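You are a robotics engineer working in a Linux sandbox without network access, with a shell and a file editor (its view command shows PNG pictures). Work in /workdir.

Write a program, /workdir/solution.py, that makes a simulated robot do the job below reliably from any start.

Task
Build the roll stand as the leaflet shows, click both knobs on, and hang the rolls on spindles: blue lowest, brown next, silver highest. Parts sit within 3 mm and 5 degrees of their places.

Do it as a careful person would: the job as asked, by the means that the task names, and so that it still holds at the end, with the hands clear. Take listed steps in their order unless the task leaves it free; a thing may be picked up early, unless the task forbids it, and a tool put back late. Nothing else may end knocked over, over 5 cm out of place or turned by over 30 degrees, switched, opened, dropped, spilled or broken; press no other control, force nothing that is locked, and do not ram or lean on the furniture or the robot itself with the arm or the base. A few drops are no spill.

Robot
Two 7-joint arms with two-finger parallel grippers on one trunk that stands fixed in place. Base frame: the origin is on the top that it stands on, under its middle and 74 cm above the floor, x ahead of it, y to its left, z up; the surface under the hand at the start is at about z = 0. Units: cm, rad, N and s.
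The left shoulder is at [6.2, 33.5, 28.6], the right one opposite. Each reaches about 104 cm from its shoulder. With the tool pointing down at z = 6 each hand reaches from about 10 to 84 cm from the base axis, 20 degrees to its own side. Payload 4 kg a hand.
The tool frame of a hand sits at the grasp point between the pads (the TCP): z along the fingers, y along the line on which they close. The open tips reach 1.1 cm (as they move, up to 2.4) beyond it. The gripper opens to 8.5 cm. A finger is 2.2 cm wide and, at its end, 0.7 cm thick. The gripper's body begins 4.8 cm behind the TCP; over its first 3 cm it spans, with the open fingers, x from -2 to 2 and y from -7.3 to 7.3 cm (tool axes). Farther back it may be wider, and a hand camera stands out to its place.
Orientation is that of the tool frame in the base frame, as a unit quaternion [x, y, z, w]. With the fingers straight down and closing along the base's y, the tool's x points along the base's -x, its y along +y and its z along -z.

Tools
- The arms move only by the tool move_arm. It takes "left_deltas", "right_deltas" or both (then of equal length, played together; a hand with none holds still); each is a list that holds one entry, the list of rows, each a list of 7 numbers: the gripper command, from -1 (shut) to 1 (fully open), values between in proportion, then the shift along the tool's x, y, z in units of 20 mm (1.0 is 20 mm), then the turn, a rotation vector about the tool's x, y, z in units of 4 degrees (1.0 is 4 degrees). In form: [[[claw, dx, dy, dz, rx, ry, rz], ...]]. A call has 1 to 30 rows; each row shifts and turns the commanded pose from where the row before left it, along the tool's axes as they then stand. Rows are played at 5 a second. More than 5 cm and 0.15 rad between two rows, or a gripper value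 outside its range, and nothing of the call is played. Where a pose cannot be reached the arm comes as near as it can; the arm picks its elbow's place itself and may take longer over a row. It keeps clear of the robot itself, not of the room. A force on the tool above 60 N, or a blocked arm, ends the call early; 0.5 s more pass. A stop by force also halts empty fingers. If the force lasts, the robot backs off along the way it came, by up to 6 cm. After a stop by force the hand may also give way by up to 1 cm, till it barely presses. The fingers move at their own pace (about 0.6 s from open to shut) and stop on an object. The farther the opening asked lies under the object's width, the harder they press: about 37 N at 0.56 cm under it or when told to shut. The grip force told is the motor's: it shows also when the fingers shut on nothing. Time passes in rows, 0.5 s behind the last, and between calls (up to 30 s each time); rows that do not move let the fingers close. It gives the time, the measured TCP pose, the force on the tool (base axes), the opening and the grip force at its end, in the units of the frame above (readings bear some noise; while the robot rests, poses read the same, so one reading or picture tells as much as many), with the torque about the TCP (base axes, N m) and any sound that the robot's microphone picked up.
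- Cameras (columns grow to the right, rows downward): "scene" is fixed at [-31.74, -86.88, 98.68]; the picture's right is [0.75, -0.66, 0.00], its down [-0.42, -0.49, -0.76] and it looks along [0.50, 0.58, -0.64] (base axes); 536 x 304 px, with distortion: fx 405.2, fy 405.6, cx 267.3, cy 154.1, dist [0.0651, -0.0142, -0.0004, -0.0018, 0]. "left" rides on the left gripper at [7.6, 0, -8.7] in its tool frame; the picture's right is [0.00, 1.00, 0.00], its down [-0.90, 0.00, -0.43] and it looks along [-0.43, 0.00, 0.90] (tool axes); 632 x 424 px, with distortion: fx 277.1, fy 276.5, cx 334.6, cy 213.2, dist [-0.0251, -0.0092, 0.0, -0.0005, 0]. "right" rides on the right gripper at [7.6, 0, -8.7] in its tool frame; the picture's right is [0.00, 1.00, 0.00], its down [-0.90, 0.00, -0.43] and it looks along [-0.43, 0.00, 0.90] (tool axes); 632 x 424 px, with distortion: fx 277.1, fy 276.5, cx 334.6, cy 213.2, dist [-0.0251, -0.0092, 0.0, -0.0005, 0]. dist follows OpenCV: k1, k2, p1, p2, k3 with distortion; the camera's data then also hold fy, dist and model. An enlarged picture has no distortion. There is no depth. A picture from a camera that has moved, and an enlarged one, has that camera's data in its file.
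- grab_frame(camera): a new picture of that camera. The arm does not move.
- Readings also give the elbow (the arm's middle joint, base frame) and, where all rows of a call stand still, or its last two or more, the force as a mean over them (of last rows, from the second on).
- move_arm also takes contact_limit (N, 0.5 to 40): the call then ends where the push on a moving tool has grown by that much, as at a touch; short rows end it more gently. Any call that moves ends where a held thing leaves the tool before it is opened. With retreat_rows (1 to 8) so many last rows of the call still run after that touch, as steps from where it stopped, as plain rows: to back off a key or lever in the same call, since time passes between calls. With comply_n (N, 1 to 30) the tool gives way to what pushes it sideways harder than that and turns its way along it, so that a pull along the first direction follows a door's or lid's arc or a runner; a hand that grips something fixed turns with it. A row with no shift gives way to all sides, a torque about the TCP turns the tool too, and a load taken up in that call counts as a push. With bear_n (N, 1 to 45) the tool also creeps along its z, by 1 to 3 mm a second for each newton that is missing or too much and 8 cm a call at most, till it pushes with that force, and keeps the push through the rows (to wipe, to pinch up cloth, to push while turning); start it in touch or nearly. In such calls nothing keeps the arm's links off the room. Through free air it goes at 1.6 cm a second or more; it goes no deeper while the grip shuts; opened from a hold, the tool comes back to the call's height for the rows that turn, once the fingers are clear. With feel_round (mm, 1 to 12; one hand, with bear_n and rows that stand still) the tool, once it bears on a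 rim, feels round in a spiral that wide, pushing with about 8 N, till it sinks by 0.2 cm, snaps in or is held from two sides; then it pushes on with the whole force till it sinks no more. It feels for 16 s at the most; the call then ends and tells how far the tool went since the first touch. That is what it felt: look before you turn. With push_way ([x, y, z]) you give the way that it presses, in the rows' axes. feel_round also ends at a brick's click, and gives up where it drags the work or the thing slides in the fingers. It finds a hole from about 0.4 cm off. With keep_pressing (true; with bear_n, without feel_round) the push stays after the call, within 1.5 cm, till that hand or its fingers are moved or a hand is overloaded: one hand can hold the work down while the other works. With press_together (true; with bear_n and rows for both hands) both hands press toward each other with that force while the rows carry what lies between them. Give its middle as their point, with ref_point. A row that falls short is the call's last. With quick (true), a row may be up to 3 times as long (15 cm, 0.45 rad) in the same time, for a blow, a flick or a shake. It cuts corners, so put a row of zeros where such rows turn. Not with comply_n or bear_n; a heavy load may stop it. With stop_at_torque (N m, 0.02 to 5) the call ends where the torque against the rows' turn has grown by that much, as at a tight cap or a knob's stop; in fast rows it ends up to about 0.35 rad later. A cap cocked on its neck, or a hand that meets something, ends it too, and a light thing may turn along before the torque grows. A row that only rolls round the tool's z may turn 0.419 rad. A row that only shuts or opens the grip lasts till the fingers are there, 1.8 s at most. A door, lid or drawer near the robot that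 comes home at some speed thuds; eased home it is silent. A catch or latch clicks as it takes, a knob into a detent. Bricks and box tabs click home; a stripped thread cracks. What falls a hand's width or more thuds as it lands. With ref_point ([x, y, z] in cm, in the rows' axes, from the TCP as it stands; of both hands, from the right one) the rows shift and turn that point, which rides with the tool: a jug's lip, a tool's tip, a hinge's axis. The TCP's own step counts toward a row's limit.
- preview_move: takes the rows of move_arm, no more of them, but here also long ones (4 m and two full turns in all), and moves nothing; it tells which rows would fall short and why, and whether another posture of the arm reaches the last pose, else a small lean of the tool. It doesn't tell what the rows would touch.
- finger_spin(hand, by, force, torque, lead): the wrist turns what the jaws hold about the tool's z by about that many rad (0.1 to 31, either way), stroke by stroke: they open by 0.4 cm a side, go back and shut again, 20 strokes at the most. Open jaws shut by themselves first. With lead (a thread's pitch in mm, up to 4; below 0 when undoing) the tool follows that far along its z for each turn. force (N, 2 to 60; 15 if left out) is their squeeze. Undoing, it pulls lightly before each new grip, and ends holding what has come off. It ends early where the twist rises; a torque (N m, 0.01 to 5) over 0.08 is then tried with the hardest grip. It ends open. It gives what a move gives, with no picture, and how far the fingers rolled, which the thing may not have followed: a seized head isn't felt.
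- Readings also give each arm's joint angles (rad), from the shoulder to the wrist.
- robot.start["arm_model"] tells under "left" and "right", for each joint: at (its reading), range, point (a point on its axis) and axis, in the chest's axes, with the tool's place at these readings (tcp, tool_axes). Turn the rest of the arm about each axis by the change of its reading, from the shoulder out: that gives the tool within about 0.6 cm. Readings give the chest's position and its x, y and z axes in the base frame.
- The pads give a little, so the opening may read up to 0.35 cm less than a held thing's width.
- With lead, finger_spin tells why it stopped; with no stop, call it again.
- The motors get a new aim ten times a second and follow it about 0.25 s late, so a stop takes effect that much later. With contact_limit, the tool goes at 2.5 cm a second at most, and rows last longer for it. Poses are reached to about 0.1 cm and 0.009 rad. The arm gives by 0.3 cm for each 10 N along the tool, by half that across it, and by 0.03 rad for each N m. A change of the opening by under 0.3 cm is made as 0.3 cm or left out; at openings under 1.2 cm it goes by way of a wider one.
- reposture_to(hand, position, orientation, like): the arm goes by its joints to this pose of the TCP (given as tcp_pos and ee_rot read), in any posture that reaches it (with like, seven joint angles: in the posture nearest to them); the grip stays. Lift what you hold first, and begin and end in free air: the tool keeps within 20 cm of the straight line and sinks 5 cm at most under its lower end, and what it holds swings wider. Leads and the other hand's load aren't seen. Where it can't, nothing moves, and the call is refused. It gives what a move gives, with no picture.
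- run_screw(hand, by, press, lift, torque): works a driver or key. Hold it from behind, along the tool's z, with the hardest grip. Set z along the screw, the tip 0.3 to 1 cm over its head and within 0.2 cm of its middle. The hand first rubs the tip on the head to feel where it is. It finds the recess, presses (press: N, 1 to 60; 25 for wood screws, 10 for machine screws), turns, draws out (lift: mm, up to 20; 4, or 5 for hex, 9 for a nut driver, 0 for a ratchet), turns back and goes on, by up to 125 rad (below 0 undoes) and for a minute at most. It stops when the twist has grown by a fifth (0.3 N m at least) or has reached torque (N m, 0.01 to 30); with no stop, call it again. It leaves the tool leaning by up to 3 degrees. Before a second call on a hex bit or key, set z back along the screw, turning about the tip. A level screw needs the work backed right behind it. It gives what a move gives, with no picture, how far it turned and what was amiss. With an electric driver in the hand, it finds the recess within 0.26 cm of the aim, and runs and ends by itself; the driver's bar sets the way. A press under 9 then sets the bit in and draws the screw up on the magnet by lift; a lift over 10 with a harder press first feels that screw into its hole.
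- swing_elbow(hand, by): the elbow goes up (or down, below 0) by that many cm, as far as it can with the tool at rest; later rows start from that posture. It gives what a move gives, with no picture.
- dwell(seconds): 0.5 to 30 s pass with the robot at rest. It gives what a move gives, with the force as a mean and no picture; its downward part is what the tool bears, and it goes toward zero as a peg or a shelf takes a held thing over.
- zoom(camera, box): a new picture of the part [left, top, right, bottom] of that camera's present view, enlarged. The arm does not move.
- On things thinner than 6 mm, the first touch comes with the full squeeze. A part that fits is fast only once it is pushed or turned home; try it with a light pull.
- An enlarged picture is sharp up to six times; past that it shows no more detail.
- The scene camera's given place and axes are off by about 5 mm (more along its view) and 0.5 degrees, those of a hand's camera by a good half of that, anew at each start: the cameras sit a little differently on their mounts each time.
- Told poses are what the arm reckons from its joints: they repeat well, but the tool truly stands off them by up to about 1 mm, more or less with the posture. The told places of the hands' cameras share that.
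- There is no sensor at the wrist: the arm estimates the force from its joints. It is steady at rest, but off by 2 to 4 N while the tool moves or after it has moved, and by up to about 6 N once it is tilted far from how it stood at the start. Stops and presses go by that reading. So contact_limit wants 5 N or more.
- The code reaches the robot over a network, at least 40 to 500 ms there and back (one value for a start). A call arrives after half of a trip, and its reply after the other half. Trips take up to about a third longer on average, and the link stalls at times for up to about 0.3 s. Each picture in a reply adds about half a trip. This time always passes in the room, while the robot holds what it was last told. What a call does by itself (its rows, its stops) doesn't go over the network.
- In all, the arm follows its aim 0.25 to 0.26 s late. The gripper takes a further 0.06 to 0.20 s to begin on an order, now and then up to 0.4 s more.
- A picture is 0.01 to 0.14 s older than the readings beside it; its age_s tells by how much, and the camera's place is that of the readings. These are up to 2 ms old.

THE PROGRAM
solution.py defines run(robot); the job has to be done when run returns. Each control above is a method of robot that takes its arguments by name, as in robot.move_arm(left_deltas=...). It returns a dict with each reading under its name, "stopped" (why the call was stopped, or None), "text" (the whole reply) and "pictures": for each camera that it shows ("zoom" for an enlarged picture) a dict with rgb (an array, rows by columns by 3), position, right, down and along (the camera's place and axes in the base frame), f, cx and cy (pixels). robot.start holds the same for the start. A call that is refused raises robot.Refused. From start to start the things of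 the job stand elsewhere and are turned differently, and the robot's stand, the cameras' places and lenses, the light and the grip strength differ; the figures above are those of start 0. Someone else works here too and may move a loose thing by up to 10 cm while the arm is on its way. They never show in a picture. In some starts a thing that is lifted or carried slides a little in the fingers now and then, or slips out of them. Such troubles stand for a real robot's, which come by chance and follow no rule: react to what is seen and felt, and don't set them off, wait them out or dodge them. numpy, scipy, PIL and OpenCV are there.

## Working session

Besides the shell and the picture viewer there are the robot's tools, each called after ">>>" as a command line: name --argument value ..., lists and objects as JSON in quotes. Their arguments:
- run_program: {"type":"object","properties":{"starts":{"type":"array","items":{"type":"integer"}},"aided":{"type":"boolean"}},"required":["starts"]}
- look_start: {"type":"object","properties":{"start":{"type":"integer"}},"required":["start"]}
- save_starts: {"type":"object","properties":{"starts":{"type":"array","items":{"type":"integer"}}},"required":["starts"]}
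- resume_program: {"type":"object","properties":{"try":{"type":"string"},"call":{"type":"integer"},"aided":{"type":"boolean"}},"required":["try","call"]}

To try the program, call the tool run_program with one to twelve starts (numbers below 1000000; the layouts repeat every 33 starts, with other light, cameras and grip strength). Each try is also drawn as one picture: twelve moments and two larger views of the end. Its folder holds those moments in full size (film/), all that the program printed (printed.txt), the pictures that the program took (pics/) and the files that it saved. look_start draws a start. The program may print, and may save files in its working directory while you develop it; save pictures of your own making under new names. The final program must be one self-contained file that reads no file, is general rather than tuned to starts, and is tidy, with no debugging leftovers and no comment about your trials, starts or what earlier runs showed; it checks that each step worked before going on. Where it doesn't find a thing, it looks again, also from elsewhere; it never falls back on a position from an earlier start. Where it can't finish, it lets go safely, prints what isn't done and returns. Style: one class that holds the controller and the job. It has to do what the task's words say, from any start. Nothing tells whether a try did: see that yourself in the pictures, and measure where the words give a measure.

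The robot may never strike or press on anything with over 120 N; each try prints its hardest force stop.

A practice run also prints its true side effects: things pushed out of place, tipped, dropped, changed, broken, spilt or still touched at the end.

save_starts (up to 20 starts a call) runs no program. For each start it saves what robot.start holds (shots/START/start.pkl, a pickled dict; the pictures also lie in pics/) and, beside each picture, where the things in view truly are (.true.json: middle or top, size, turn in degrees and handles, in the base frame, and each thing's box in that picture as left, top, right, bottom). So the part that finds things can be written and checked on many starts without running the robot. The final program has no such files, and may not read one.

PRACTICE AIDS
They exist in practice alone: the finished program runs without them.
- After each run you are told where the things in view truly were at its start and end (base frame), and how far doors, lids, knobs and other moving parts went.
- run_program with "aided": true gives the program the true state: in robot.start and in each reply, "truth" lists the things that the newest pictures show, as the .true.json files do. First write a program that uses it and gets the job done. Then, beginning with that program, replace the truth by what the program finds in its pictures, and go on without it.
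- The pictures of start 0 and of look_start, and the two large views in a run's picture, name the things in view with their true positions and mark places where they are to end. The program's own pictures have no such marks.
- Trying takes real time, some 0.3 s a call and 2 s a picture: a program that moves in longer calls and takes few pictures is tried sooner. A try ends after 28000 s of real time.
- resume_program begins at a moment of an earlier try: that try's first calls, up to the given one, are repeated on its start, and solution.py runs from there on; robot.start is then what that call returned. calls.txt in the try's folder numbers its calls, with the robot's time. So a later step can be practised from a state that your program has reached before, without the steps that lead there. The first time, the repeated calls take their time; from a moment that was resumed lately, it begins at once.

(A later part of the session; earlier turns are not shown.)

View /workdir/pics/m.png

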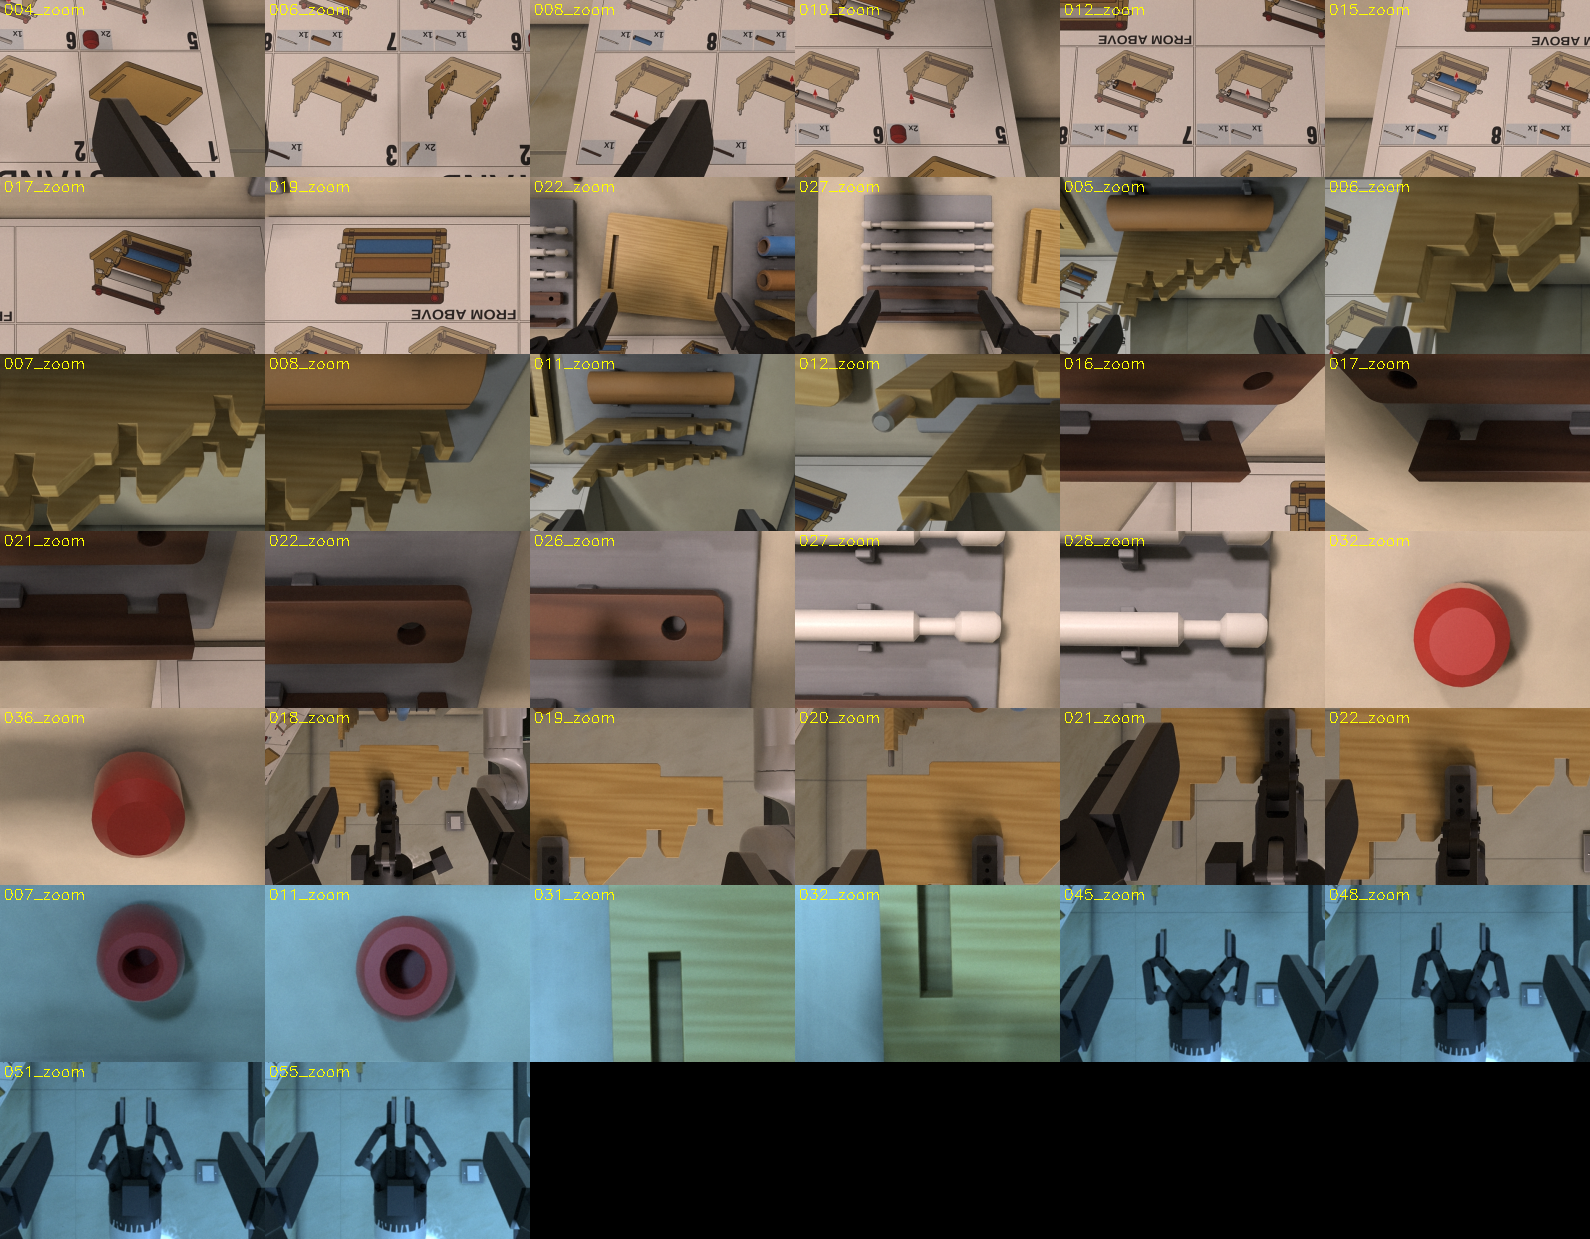

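```bash
cd /workdir && ls dev && wc -l dev/p*.py && cat dev/p1_shapes.py
```

```text
h_panel.py
h_survey.py
kin0.py
mini.py
ortho.py
p1_shapes.py
p2_arm.py
p3_vision.py
p4_survey.py
p5_handle.py
rec.py
rs.py
t_cal.py
t_col.py
t_dim.py
t_find.py
t_fit.py
t_gamma.py
t_hyp.py
t_lens.py
t_res.py
util.py
  530 dev/p1_shapes.py
  344 dev/p2_arm.py
  223 dev/p3_vision.py
   74 dev/p4_survey.py
  126 dev/p5_handle.py
 1297 total
"""Builds the roll stand of the leaflet and hangs the three rolls on it.

Parts are found by fitting their outlines to the pictures of the hand cameras.  Grips and paths are
chosen with a model of the arms and the bench, and each step is checked before the next begins.
Lengths are in cm, angles in degrees (joints in rad), and poses are 4 x 4 matrices.
"""
import heapq
import itertools
from functools import lru_cache
from types import SimpleNamespace as Record

import cv2
import numpy as np
from scipy import fft
from scipy.spatial.transform import Rotation

HANDS = ("left", "right")
OTHER = {"left": "right", "right": "left"}
X, Y, Z = np.eye(3)
OPEN = 8.5


# ---------------------------------------------------------------- poses

def shift(x=0.0, y=0.0, z=0.0):
    pose = np.eye(4)
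    pose[:3, 3] = x, y, z
    return pose


def turn(axis, degrees):
    pose = np.eye(4)
    pose[:3, :3] = cv2.Rodrigues(np.asarray(axis, float) * np.radians(degrees))[0]
    return pose


def frame(x, y, origin=(0, 0, 0)):
    """The pose with this x axis, and its y axis as near to y as can be."""
    pose = shift(*origin)
    z = unit(np.cross(x, y))
    pose[:3, :3] = np.column_stack([unit(x), np.cross(z, unit(x)), z])
    return pose


def motion(step):
    """The pose for six numbers: a shift and a rotation vector in degrees."""
    return shift(*step[:3]) @ turn(step[3:], 1.0)


def gap(a, b):
    """The six numbers that lead from pose a to pose b, in a's axes."""
    between = inverse(a) @ b
    return np.r_[between[:3, 3], Rotation.from_matrix(between[:3, :3]).as_rotvec(degrees=True)]


def inverse(pose):
    back = np.eye(4)
    back[:3, :3] = pose[:3, :3].T
    back[:3, 3] = -pose[:3, :3].T @ pose[:3, 3]
    return back


def moved(pose, points):
    return points @ pose[:3, :3].T + pose[:3, 3]


def norm(vectors):
    return np.sqrt(np.sum(np.square(vectors), axis=-1))


def unit(vectors):
    return np.asarray(vectors, float) / np.maximum(norm(vectors), 1e-9)[..., None]


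def heading(vector):
    return np.degrees(np.arctan2(vector[1], vector[0]))


def angle(a, b):
    return np.degrees(np.arccos(np.clip(unit(a) @ unit(b), -1, 1)))


def spaced(a, b, step):
    """Evenly spaced points between a and b, the ends left out."""
    count = max(1, int(round(norm(np.subtract(b, a)) / step)))
    return np.add(a, np.outer((np.arange(count) + 0.5) / count, np.subtract(b, a)))


def line(stops, step=4.0, degrees=8.0):
    """Poses along the straight lines through the stops, the first stop left out."""
    poses = []
    for a, b in zip(stops, stops[1:]):
        way = gap(a, b)
        count = max(1, int(np.ceil(norm(way[:3]) / step)), int(np.ceil(norm(way[3:]) / degrees)))
        poses += [a @ motion(way * (k + 1) / count) for k in range(count)]
    return poses


# ---------------------------------------------------------------- shapes

GRID, CELL = 0.05, 0.5


def solid(rings, span=None, place=np.eye(4)):
    """An outline with its holes, drawn out along z over the span, or without a span spun about x."""
    rings = [np.array(ring, float) for ring in rings]
    if span is None:
        rings = [np.vstack([rings[0], rings[0][::-1] * [1, -1]])]
    low, high = rings[0].min(0), rings[0].max(0)
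    corner = low - 1.0
    inside = np.zeros(np.ceil((high + 1.0 - corner) / GRID).astype(int)[::-1], np.uint8)
    cv2.fillPoly(inside, [np.round((ring - corner) / GRID * 16).astype(np.int32) for ring in rings], 1, shift=4)
    field = GRID * (cv2.distanceTransform(1 - inside, cv2.DIST_L2, 5) - cv2.distanceTransform(inside, cv2.DIST_L2, 5))
    depth = span or (low[1], high[1])
    return Record(rings=rings, span=span, place=place, back=inverse(place), corner=corner, field=field + GRID * inside,
                  low=np.r_[low, depth[0]], high=np.r_[high, depth[1]])


def depth_in(piece, points):
    """Signed distance to a solid, of points in its own axes."""
    flat = points[..., :2] if piece.span else np.stack([points[..., 0], norm(points[..., 1:])], -1)
    cell = (flat - piece.corner) / GRID
    held = np.clip(cell, 0, np.array(piece.field.shape[::-1]) - 1)
    index = np.rint(held).astype(int)
    across = piece.field[index[..., 1], index[..., 0]]
    beyond = GRID * norm(cell - held)
    across = np.where(beyond > 0, np.maximum(np.hypot(across, beyond), 0.9 + beyond), across)
    if not piece.span:
        return across
    along = np.maximum(piece.span[0] - points[..., 2], points[..., 2] - piece.span[1])
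    return np.where((across > 0) & (along > 0), np.hypot(across, along), np.maximum(across, along))


def distance(shape, points):
    return np.min([depth_in(piece, moved(piece.back, points)) for piece in shape.solids], axis=0)


def edge_points(piece, step):
    """Rows of point, direction and the normals of both faces, along the sharp edges of a solid."""
    rows = []
    if not piece.span:
        profile = piece.rings[0][:len(piece.rings[0]) // 2]
        if np.all(profile[0] == profile[-1]):
            profile = np.vstack([profile, profile[1]])
        for before, at, after in zip(profile, profile[1:], profile[2:]):
            normals = unit(np.array([at - before, after - at]))[:, ::-1] * [-1, 1]
            for a in np.linspace(0, 2 * np.pi, max(16, int(2 * np.pi * at[1] / step)), endpoint=False):
                out = np.array([0, np.cos(a), np.sin(a)])
                rows.append([at[0] * X + at[1] * out, np.cross(X, out)] + [n[0] * X + n[1] * out for n in normals])
    for k, ring in enumerate(piece.rings if piece.span else []):
        ring = np.c_[ring, np.zeros(len(ring))]
        ways = unit(np.roll(ring, -1, 0) - ring)
        outward = np.sign(np.cross(ring, np.roll(ring, -1, 0))[:, 2].sum()) * (-1 if k else 1)
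        normals = outward * np.cross(ways, Z)
        for i, (a, b) in enumerate(zip(ring, np.roll(ring, -1, 0))):
            for height, face in zip(piece.span, (-Z, Z)):
                rows += [[p + height * Z, ways[i], normals[i], face] for p in spaced(a, b, step)]
            if angle(ways[i - 1], ways[i]) > 24:
                rows += [[p, Z, normals[i - 1], normals[i]]
                         for p in spaced(a + piece.span[0] * Z, a + piece.span[1] * Z, step)]
    rows = np.array(rows) @ piece.place[:3, :3].T
    rows[:, 0] += piece.place[:3, 3]
    return rows


def limb_points(piece, eye, step):
    """Rows like those of edge_points, along the outline that a spun solid shows to the eye."""
    eye, profile = moved(piece.back, eye), piece.rings[0][:len(piece.rings[0]) // 2]
    rows = [np.zeros((0, 4, 3))]
    for a, b in zip(profile, profile[1:]):
        ahead, up = unit(b - a)
        if ahead > 0.5 and a[1] > 0:
            x, radius = spaced(a, b, step).T
            reach = np.clip((radius + up * (eye[0] - x) / ahead) / max(norm(eye[1:]), 1e-6), -1, 1)
            for side in (-1, 1):
                round_by = np.arctan2(eye[2], eye[1]) + side * np.arccos(reach)
                out = np.c_[0 * x, np.cos(round_by), np.sin(round_by)]
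                points, normals = np.outer(x, X) + radius[:, None] * out, ahead * out - up * X
                lean = 0.3 * unit(eye - points)
                rows.append(np.stack([points, ahead * X + up * out, normals + lean, normals - lean], 1)[abs(reach) < 1])
    rows = np.vstack(rows) @ piece.place[:3, :3].T
    rows[:, 0] += piece.place[:3, 3]
    return rows


def skin_points(piece, step):
    """Rows of point and normal, spread over the faces of a solid."""
    rows = []
    if piece.span:
        cells = np.array(list(itertools.product(*[spaced([a], [b], step)[:, 0] for a, b in zip(piece.low, piece.high)][:2], [0.0])))
        cells = cells[depth_in(piece, cells + np.mean(piece.span) * Z) < -0.2]
        rows += [[p + height * Z, face] for height, face in zip(piece.span, (-Z, Z)) for p in cells]
        ring = np.c_[piece.rings[0], np.full(len(piece.rings[0]), np.mean(piece.span))]
        outward = np.sign(np.cross(ring, np.roll(ring, -1, 0))[:, 2].sum())
        for a, b in zip(ring, np.roll(ring, -1, 0)):
            rows += [[p, outward * np.cross(unit(b - a), Z)] for p in spaced(a, b, step)]
    else:
        profile = piece.rings[0][:len(piece.rings[0]) // 2]
        for a, b in zip(profile, profile[1:]):
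            n = unit(b - a)[::-1] * [-1, 1]
            for p, t in itertools.product(spaced(a, b, step), np.linspace(0, 2 * np.pi, 12, endpoint=False)):
                out = np.array([0, np.cos(t), np.sin(t)])
                rows.append([p[0] * X + p[1] * out, n[0] * X + n[1] * out])
    rows = np.array(rows) @ piece.place[:3, :3].T
    rows[:, 0] += piece.place[:3, 3]
    return rows


def shape(solids, colour=None, step=0.4, width=None):
    """A rigid thing; width is what the fingers span when they hold it."""
    edges = np.vstack([edge_points(piece, step) for piece in solids])
    skin = np.vstack([skin_points(piece, 2 * step) for piece in solids])
    points = np.vstack([edges[::2, 0], skin[:, 0]])
    middle = (points.min(0) + points.max(0)) / 2
    return Record(solids=solids, colour=colour, width=width, edges=edges, skin=skin, points=points, step=step,
                  middle=middle, radius=norm(points - middle).max())


def oblong(x, y, radius=0.0, at=(0, 0)):
    """Outline with half sizes x and y, and rounded corners."""
    ring = []
    for k, signs in enumerate([(1, 1), (-1, 1), (-1, -1), (1, -1)]):
        for a in np.radians(90 * k + (np.linspace(0, 90, 5) if radius else np.zeros(1))):
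            ring.append(np.multiply(signs, [x - radius, y - radius]) + radius * np.array([np.cos(a), np.sin(a)]) + at)
    return ring


def circle(radius, at):
    return [np.add(at, [radius * np.cos(a), radius * np.sin(a)]) for a in np.radians(np.arange(0, 360, 20))]


def mirrored(half):
    return [(-x, y) for x, y in half[::-1]] + list(half)


def notch(x, floor, half, rise, flare):
    """A panel's notch, from its higher side to its lower one."""
    top, (wider, lower) = floor + rise, flare
    side = [(half + wider, top), (half, top - lower), (half, floor)]
    return [(x + a, y) for a, y in side] + [(x - a, y) for a, y in side[::-1]]


def roll_shape(radius, colour):
    return shape([solid([[(-10, CORE), (-10, radius), (10, radius), (10, CORE), (-10, CORE)]])], colour, width=2 * radius)


def tray_shape(cradles, height, reach):
    posts = [solid([oblong(reach, 0.5, at=(x, y))], (1, height)) for x in cradles for y in (-7.7, 7.7)]
    return shape([solid([oblong(15, 15)], (0, 1))] + posts, "grey", step=1.0)


# The stand's axes: x along the spindles, y from the low front to the high back, z up from the bench.
SLOT_X, BASE_TOP = 11.4, 2.0
RAIL_Y, RAIL_FLOOR, RAIL_NOTCH = -9.2, 2.3, 1.2
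STUD_Y, POST_TOP, STUD_TOP = 9.3, 12.6, 14.7
SEATS = {"silver": (5.5, 7.8), "brown": (0.0, 5.8), "blue": (-5.5, 3.8)}
CORE, SPINDLE_RADIUS, NECK_RADIUS, SPINDLE_END = 1.35, 0.8, 0.45, 14.5
KNOB_HEIGHT = 2.1

PANEL_OUTLINE = ([(-10.5, 0), (-6, 0), (-6, -0.8), (-5.8, -1), (5.8, -1), (6, -0.8), (6, 0), (10.5, 0),
                  (10.5, POST_TOP), (8.3, POST_TOP), (8.3, 9.8)]
                 + notch(*SEATS["silver"], 0.55, 2.0, (0.35, 0.7)) + [(3.7, 9.8), (1.8, 7.8)]
                 + notch(*SEATS["brown"], 0.55, 2.0, (0.35, 0.7)) + [(-1.8, 7.8), (-3.7, 5.8)]
                 + notch(*SEATS["blue"], 0.55, 2.0, (0.35, 0.7)) + [(-7.3, 5.8), (-8.0, 3.5)]
                 + notch(RAIL_Y, RAIL_FLOOR, 0.59, 1.2, (0.12, 0.3)) + [(-10.5, 3.5)])
STUD = solid([[(0, 0), (0, 0.4), (2.0, 0.4), (2.1, 0.3), (2.1, 0)]], place=frame(Y, -X, (STUD_Y, POST_TOP, 0)))
SLOTS = [oblong(0.65, 6.05, at=(x, 0)) for x in (-SLOT_X, SLOT_X)]
SHAPES = {
    "base": shape([solid([oblong(13.5, 11, 1.0)] + SLOTS, (0, BASE_TOP))] + [solid([slot], (0, 0.9)) for slot in SLOTS],
                  "wood", step=0.5),
    "panel": shape([solid([PANEL_OUTLINE], (-0.6, 0.6)), STUD], "wood", step=0.3, width=1.2),
    "rail": shape([solid([mirrored([(10.58, -1.5), (10.73, -1.2), (10.73, -0.3), (12.07, -0.3), (12.07, -1.2),
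                                    (12.22, -1.5), (13.3, -1.5), (13.3, 1.5)])], (-0.5, 0.5))], "dark", step=0.3, width=1.0),
    "tie": shape([solid([oblong(13.3, 1.4, 0.55)] + [circle(0.5, (x, 0)) for x in (-SLOT_X, SLOT_X)],
                        (-0.5, 0.5))], "dark", step=0.3, width=2.8),
    "knob": shape([solid([[(-1.05, 0.6), (-1.05, 0.97), (0.6, 1.06), (1.05, 0.7), (1.05, 0), (0.35, 0), (0.35, 0.45),
                           (-0.9, 0.45), (-1.05, 0.6)]])], "red", step=0.15, width=2.1),
    "spindle": shape([solid([mirrored([(10.2, 0.8), (10.5, 0.45), (12.3, 0.45), (12.6, 0.8), (14.2, 0.8),
                                       (SPINDLE_END, 0.5), (SPINDLE_END, 0)])])], "white", step=0.3, width=1.6),
    "silver": roll_shape(1.75, "silver"),
    "brown": roll_shape(2.15, "brown"),
    "blue": roll_shape(2.05, "blue"),
    "left tray": tray_shape((-11, -4, 3.3), 3.5, 2.5),
    "right tray": tray_shape((-7.3, -2.5, 2.3, 7.6), 2.4, 1.7),
    "mast foot": shape([solid([oblong(9.5, 3, at=(-1.5, 0))], (0, 11)), solid([circle(5.5, (0, 0))], (0, 8))], step=3.0),
}
UPRIGHT, ON_END, DOWN = frame(X, Z), frame(Z, Y), frame(-X, Y)
CAMERA, CAMERA_PITCH = np.array([7.65, 0, -8.66]), 25.4

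# How each kind of part rests at first, and the leeway of that guess.
FLAT, RACKED, LOOSE = (0.7, 0.7, 0.1, 0.2, 0.2, 2.5), (0.8, 0.8, 0.3, 1.0, 0.7, 2.5), (0.8, 0.8, 0.9, 0.1, 4.0, 2.5)
STILL, IN_HAND = (0.5, 0.5, 0.06, 0.1, 0.1, 1.5), (0.4, 0.1, 0.3, 0.3, 2.0, 0.3)
RELEASE = 0.8
SURE = {"base": 0.25, "left tray": 0.1, "right tray": 0.1, "panel": 0.3, "rail": 0.38, "tie": 0.4, "spindle": 0.28,
        "silver": 0.25, "brown": 0.4, "blue": 0.4, "knob": 0.25}
RESTS = {"base": [(np.eye(4), FLAT)], "left tray": [(np.eye(4), FLAT)], "right tray": [(np.eye(4), FLAT)],
         "panel": [(shift(z=2) @ UPRIGHT, (1.2, 1.2, 0.2, 1.0, 0.5, 3.0))], "rail": [(shift(z=2.5) @ UPRIGHT, RACKED)],
         "tie": [(shift(z=2.3), RACKED)], "spindle": [(shift(z=2.6), RACKED)],
         "silver": [(shift(z=2.4), LOOSE)], "brown": [(shift(z=3.4), LOOSE)], "blue": [(shift(z=3.3), LOOSE)],
         "knob": [(shift(z=1.5) @ ON_END, (0.5, 0.5, 0.5, 1, 1, 0.1))]}


# Where the parts belong, in the stand's axes.
PLACES = {"panel": [shift(x, 0, BASE_TOP) @ frame(Y, Z) for x in (-SLOT_X, SLOT_X)],
          "rail": [shift(0, RAIL_Y, BASE_TOP + RAIL_FLOOR - RAIL_NOTCH + 1.5) @ UPRIGHT],
          "tie": [shift(0, STUD_Y, BASE_TOP + POST_TOP + 0.5)],
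          "knob": [shift(x, STUD_Y, BASE_TOP + POST_TOP + 1 + KNOB_HEIGHT / 2) @ ON_END for x in (-SLOT_X, SLOT_X)]}


def viewpoint(target, reach, yaw, lean=0.0):
    """The tool pose whose camera looks at the target from so far, leaning so much from straight down."""
    camera = shift(*target) @ turn(Z, yaw) @ turn(Y, -lean) @ DOWN @ shift(z=-reach)
    return camera @ turn(Y, CAMERA_PITCH) @ shift(*-CAMERA)


def tip_depth(opening):
    """How far the finger tips reach beyond the TCP at this opening."""
    return np.sqrt(5.72 ** 2 - (3.71 - (OPEN - opening) / 2) ** 2) - 3.25


@lru_cache(maxsize=None)
def finger_pieces(opening):
    """Convex pieces of one finger: half width along x, and outline in the tool's y and z."""
    pad, tip = opening / 2, tip_depth(opening)
    knuckle = [np.interp(opening, (0, 3, 5.5, OPEN), v) for v in ((5.7, 6.1, 6.3, 6.35), (-6.7, -7.3, -8.05, -9.0))]
    return [(1.1, [(pad, tip), (pad + 0.7, tip), (pad + 0.7, tip - 3.8), (pad, tip - 3.8)]),
            (0.7, [(pad + 0.7, tip - 0.7), (pad + 1.3, tip - 0.7), (pad + 1.3, tip - 3.8), (pad + 0.7, tip - 3.8)]),
            (1.4, [(pad + 1.3, tip - 3.8), (pad + 3.1, tip - 4.6), (knuckle[0] + 0.65, knuckle[1]),
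                   (knuckle[0], knuckle[1] - 0.6), (pad + 1.3, tip - 5.4)]),
            (1.9, [(pad + 0.1, tip - 3.9), (pad + 1.3, tip - 3.9), (2.2, -8.0), (0.7, -8.0)])]


@lru_cache(maxsize=None)
def hand_balls(opening):
    """The hand as rows of x, y, z and radius in the tool's axes, with the room that each needs."""
    balls = []
    for k, (half, outline) in enumerate(finger_pieces(opening)):
        for a, b in zip(outline, outline[1:] + outline[:1]):
            for y, z in [a] + list(spaced(a, b, 0.6 if k < 2 else 1.0)):
                balls += [(x, side * y, z, 0.1 if k < 2 else 0.3) for x in (-half, 0, half) for side in (-1, 1)]
    balls += [(x, y, -5.8, 1.5) for x in (-1, 1) for y in (-2, 0, 2)]
    balls += [(0, y, -8.3, 3.0) for y in (-2, 2)]
    balls += [(0, 0, z, 4.6) for z in (-11.5, -14.5)] + [(0, 0, z, 5.0) for z in (-18, -22, -26)]
    balls += [(x, y, z, 1.7) for x, z in ((8.0, -9.4), (8.6, -11.0), (5.5, -11.8)) for y in (-1.1, 1.1)]
    balls += [(-4.0, y, z, 1.9) for y in (-1.2, 1.2) for z in (-9.5, -11.8)]
    balls += [(5.0, y, -16.5, 3.4) for y in (-2.2, 2.2)]
    return np.array(balls)


# ---------------------------------------------------------------- holds

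def pinches(kind, tips, way, across, pitches, clearance, cost=0.0):
    """Holds with the finger tips at a point of the part: cost, tool pose in the part's axes, and opening."""
    part, found = SHAPES[kind], []
    balls = hand_balls(part.width)
    balls = balls[balls[:, 3] > 0.2]
    for pitch in pitches:
        hold = (frame(np.cross(across, way), across, tips) @ shift(z=-0.9) @ turn(Y, pitch)
                @ shift(z=0.9 - tip_depth(part.width)))
        if np.min(distance(part, moved(hold, balls[:, :3])) - balls[:, 3]) > 0.1:
            found.append((cost + abs(pitch) / 15, hold, part.width + clearance))
    return found


@lru_cache(maxsize=None)
def holds(kind):
    """The ways to hold a kind of part, the best first; the camera is mostly on the side of the nearer end."""
    some, many = (0, 15, -15), (0, 15, -15, 30, -30, 45, -45)
    if kind == "panel":
        found = [hold for side, cost in ((-1, 0.0), (1, 0.3)) for depth, more in ((5.8, 0.0), (6.5, 0.5))
                 for hold in pinches(kind, (2.4, depth, 0), -Y, side * Z, many[:5], 1.8, cost + more)]
    elif kind == "rail":
        found = pinches(kind, (4.5, -0.1, 0), -Y, Z, many, 2.0) + pinches(kind, (4.5, 0.3, 0), -Y, Z, many, 2.0, 0.5)
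    elif kind == "tie":
        found = pinches(kind, (4.5, 0, -0.8), -Z, -Y, many, 1.6) + pinches(kind, (4.5, 0, -0.25), -Z, -Y, many, 1.6, 0.8)
    elif kind == "knob":
        found = [hold for tips, cost in ((-0.6, 0.0), (-0.25, 0.7))
                 for hold in pinches(kind, (tips, 0, 0), -X, Y, many + (55, -55), 2.0, cost)]
    elif kind == "spindle":
        found = [hold for tips, cost in ((-1.0, 0.0), (-0.5, 0.6)) for hold in pinches(kind, (-13.3, 0, tips), -Z, -Y, some, 1.8, cost)]
    else:
        found = [hold for tips, cost in ((-0.9, 0.0), (-0.5, 0.6)) for hold in pinches(kind, (3.5, 0, tips), -Z, -Y, some, 1.6, cost)]
    return sorted(found, key=lambda hold: hold[0])


def twins(kind, pose):
    """All poses in which the part looks as it does in this one."""
    if kind == "panel":
        return [pose]
    if kind in ("rail", "tie"):
        flips = [np.eye(4), turn(Y, 180)] + [turn(X, 180), turn(Z, 180)] * (kind == "tie")
        return [pose @ flip for flip in flips]
    if abs(pose[2, 0]) < 0.8:
        pose = frame(pose[:3, 0], np.cross(Z, pose[:3, 0]), pose[:3, 3])
    if kind == "knob":
        return [pose @ turn(X, spin) for spin in range(0, 360, 30)]
    return [pose @ turn(Z, flip) @ turn(X, spin) for flip in (0, 180) for spin in (0, 8, -8, 16, -16, 25, -25, 35, -35, 45, -45, 55, -55, 65, -65)]


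# ---------------------------------------------------------------- pictures

# Mean and spread of log(red / green), log(blue / green) and log(green), against the bench's colour.
COLOURS = {"wood": ((0.12, -0.39, -0.35), (0.07, 0.12, 0.55)), "dark": ((0.21, -0.02, -0.95), (0.08, 0.10, 0.50)),
           "red": ((0.85, 0.10, -1.20), (0.30, 0.20, 0.70)), "white": ((-0.03, 0.08, 0.20), (0.06, 0.07, 0.33)),
           "blue": ((-0.55, 0.50, -0.50), (0.20, 0.18, 0.60)), "brown": ((0.28, -0.41, -0.65), (0.07, 0.13, 0.50)),
           "silver": ((-0.01, 0.04, -0.30), (0.09, 0.14, 0.90)), "grey": ((-0.06, 0.14, -0.45), (0.06, 0.07, 0.35))}


def likeness(tints, colour):
    """From 0 to 1, how much these tints look like the colour."""
    mean, spread = COLOURS[colour]
    return 1 / (1 + (np.sum(np.square((tints - np.float32(mean)) / np.float32(spread)), -1) / 4) ** 2)


def project(view, points):
    """Pixels and depths of points in a view."""
    seen = moved(inverse(view.pose), points)
    depth = seen[..., 2]
    flat = seen[..., :2] / np.maximum(depth, 0.3)[..., None]
    k1, k2, p1, p2, k3 = view.dist
    square = np.minimum(np.sum(flat ** 2, -1, keepdims=True), 2.4)
    flat = flat * (1 + square * (k1 + square * (k2 + square * k3)) + 2 * (np.clip(flat, -2, 2) @ [p2, p1])[..., None]) + square * [p2, p1]
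    return flat * view.focal + view.centre, depth


def sample(image, pixels):
    maps = np.float32(pixels).reshape(len(pixels), -1, 2)
    found = cv2.remap(image, maps, None, cv2.INTER_LINEAR, borderMode=cv2.BORDER_REPLICATE)
    return found.reshape(pixels.shape[:-1] + image.shape[2:])


def in_sight(view, pixels, depths):
    """Which points lie in the picture and not behind the robot."""
    inside = np.all((pixels > 5) & (pixels < np.array(view.image.shape[1::-1]) - 6), -1) & (depths > 3)
    return inside & (depths < sample(view.screen, pixels / 4))


def hidden(points, eye, part, margin):
    """Which points this part hides from the eye."""
    back = inverse(part.pose)
    points, shape = moved(back, points), part.shape
    rays = unit(moved(back, eye) - points)
    nearest = np.sum((shape.middle - points) * rays, 1)
    half = np.sqrt(np.maximum((shape.radius + 0.5) ** 2 - norm(shape.middle - points) ** 2 + nearest ** 2, 0))
    gone, end = np.maximum(nearest - half, 0.2), np.minimum(nearest + half, norm(moved(back, eye) - points))
    found, going = np.zeros(len(points), bool), np.flatnonzero(end > gone)
    while len(going):
        clear = distance(shape, points[going] + gone[going, None] * rays[going])
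        found[going] = clear < margin
        gone[going] += np.maximum(clear - margin, 0.3)
        going = going[~found[going] & (gone[going] < end[going])]
    return found


def outline(part, view, others):
    """The part's edges in sight: points, pixels, outward directions, pixels per cm of shift, and which are its rim."""
    eye = view.pose[:3, 3]
    own_eye = moved(inverse(part.pose), eye)
    rows = np.vstack([part.shape.edges] + [limb_points(piece, own_eye, part.shape.step)
                                           for piece in part.shape.solids if not piece.span])
    rays = unit(own_eye - rows[:, 0])
    facing = np.sum(rows[:, 2:] * rays[:, None], -1)
    keep = (facing.max(1) > 0.1) & (norm(np.cross(rays, rows[:, 1])) > 0.3)
    rows, rim = rows[keep] @ part.pose[:3, :3].T, facing[keep].min(1) < 0.03
    points = rows[:, 0] + part.pose[:3, 3]
    keep = in_sight(view, *project(view, points)) if len(points) else np.zeros(0, bool)
    for other in [part] + [thing for thing in others if thing is not part]:
        keep[keep] = ~hidden(points[keep], eye, other, -0.06 if other is part else 0.03)
    rows, rim, points = rows[keep], rim[keep], points[keep]
    pixels = project(view, points)[0]
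    slopes = (project(view, points[:, None] + 0.01 * np.eye(3))[0] - pixels[:, None]) / 0.01
    across = unit(np.einsum("nij,ni->nj", slopes, rows[:, 1]))[:, ::-1] * [1, -1]
    across *= np.where(np.einsum("nij,ni,nj->n", slopes, rows[:, 2] + rows[:, 3], across) < 0, -1, 1)[:, None]
    return Record(points=points, pixels=pixels, across=across, rim=rim, gain=np.einsum("nij,nj->ni", slopes, across))


def steps_across(view, edges, colour, reach):
    """The likeliest colour steps across each edge, within reach pixels: their offsets and weights."""
    offsets = np.arange(-reach - 3, reach + 3.1, 0.5)
    lines = edges.pixels[:, None] + offsets[:, None] * edges.across[:, None]
    along = edges.across[:, None, ::-1] * [1.2, -1.2]
    before, on, after = [sample(view.image, lines + k * along) for k in (-1, 0, 1)]
    strip = (before + on + after) / 3
    level = (strip[:, :-8] + strip[:, 8:]) / 2

    def size(change):
        plain = np.sum(change * unit(level), -1)
        return np.sqrt(np.maximum(5 * np.sum(change ** 2, -1) - 4 * plain ** 2, 0))

    rise = size(strip[:, 6:-2] - strip[:, 2:-6])
    slant = size((after - before)[:, 4:-4]) / 1.2
    low, top, high = rise[:, :-2], rise[:, 1:-1], rise[:, 2:]
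    places = offsets[5:-5] + 0.25 * (high - low) / np.maximum(2 * top - low - high, 1e-6) * ((top >= low) & (top > high))
    weights = ((top >= low) & (top > high)) * top ** 2 / (top ** 2 + (0.06 * norm(level[:, 1:-1]) + 4) ** 2 + 2 * slant[:, 1:-1] ** 2)
    like = likeness(sample(view.tints, lines), colour)
    inner, outer = like[:, 1:-9], like[:, 9:-1]
    weights *= np.where(edges.rim[:, None], (0.2 + 0.8 * inner) * (1 - 0.4 * outer), 0.2 + 0.6 * np.maximum(inner, outer))
    best = np.argsort(-weights, 1)[:, :3 + int(reach / 6)]
    return np.take_along_axis(places, best, 1), np.take_along_axis(weights, best, 1)


def edge_field(image, strong):
    """Cosine and sine of twice the direction across each edge, faded out where the step is less than strong."""
    down, right = np.gradient(image, axis=(0, 1))
    return np.array([np.sum(right ** 2 - down ** 2, -1), 2 * np.sum(right * down, -1)]) / (np.sum(right ** 2 + down ** 2, -1) + strong ** 2)


def leverage(edges, pose):
    """How each edge moves in the picture with the six numbers of a motion about this pose."""
    return np.c_[edges.gain @ pose[:3, :3], np.radians(np.cross(edges.points - pose[:3, 3], edges.gain)) @ pose[:3, :3]]


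def align(slopes, places, weights, scales, firsts, expected, spread, blurs):
    """From each first guess, the motion that lays the edges on colour steps; gives the best one."""
    tries, noise = firsts, np.hypot(0.5, 0.025 * scales)
    for blur in blurs:
        width = np.hypot(noise + 0.3, blur * scales)
        off = places - (tries @ slopes.T)[..., None]
        votes = weights * np.exp(-0.5 * (off / width[:, None]) ** 2)
        total = votes.sum(-1) + 0.2
        trust = 0.25 / (total * (noise ** 2 + 0.1 * (blur * scales) ** 2))
        normal = (slopes.T * (trust * votes.sum(-1))[:, None]) @ slopes + np.diag(1 / spread ** 2)
        pull = (trust * np.sum(votes * off, -1)) @ slopes + (expected - tries) / spread ** 2
        tries = tries + np.linalg.solve(normal, pull[..., None])[..., 0]
    merit = 0.25 * np.log(total).sum(1) - 0.5 * np.sum(((tries - expected) / spread) ** 2, 1)
    return tries[np.argmax(merit)]


class Trouble(Exception):
    """A step did not work out."""
```

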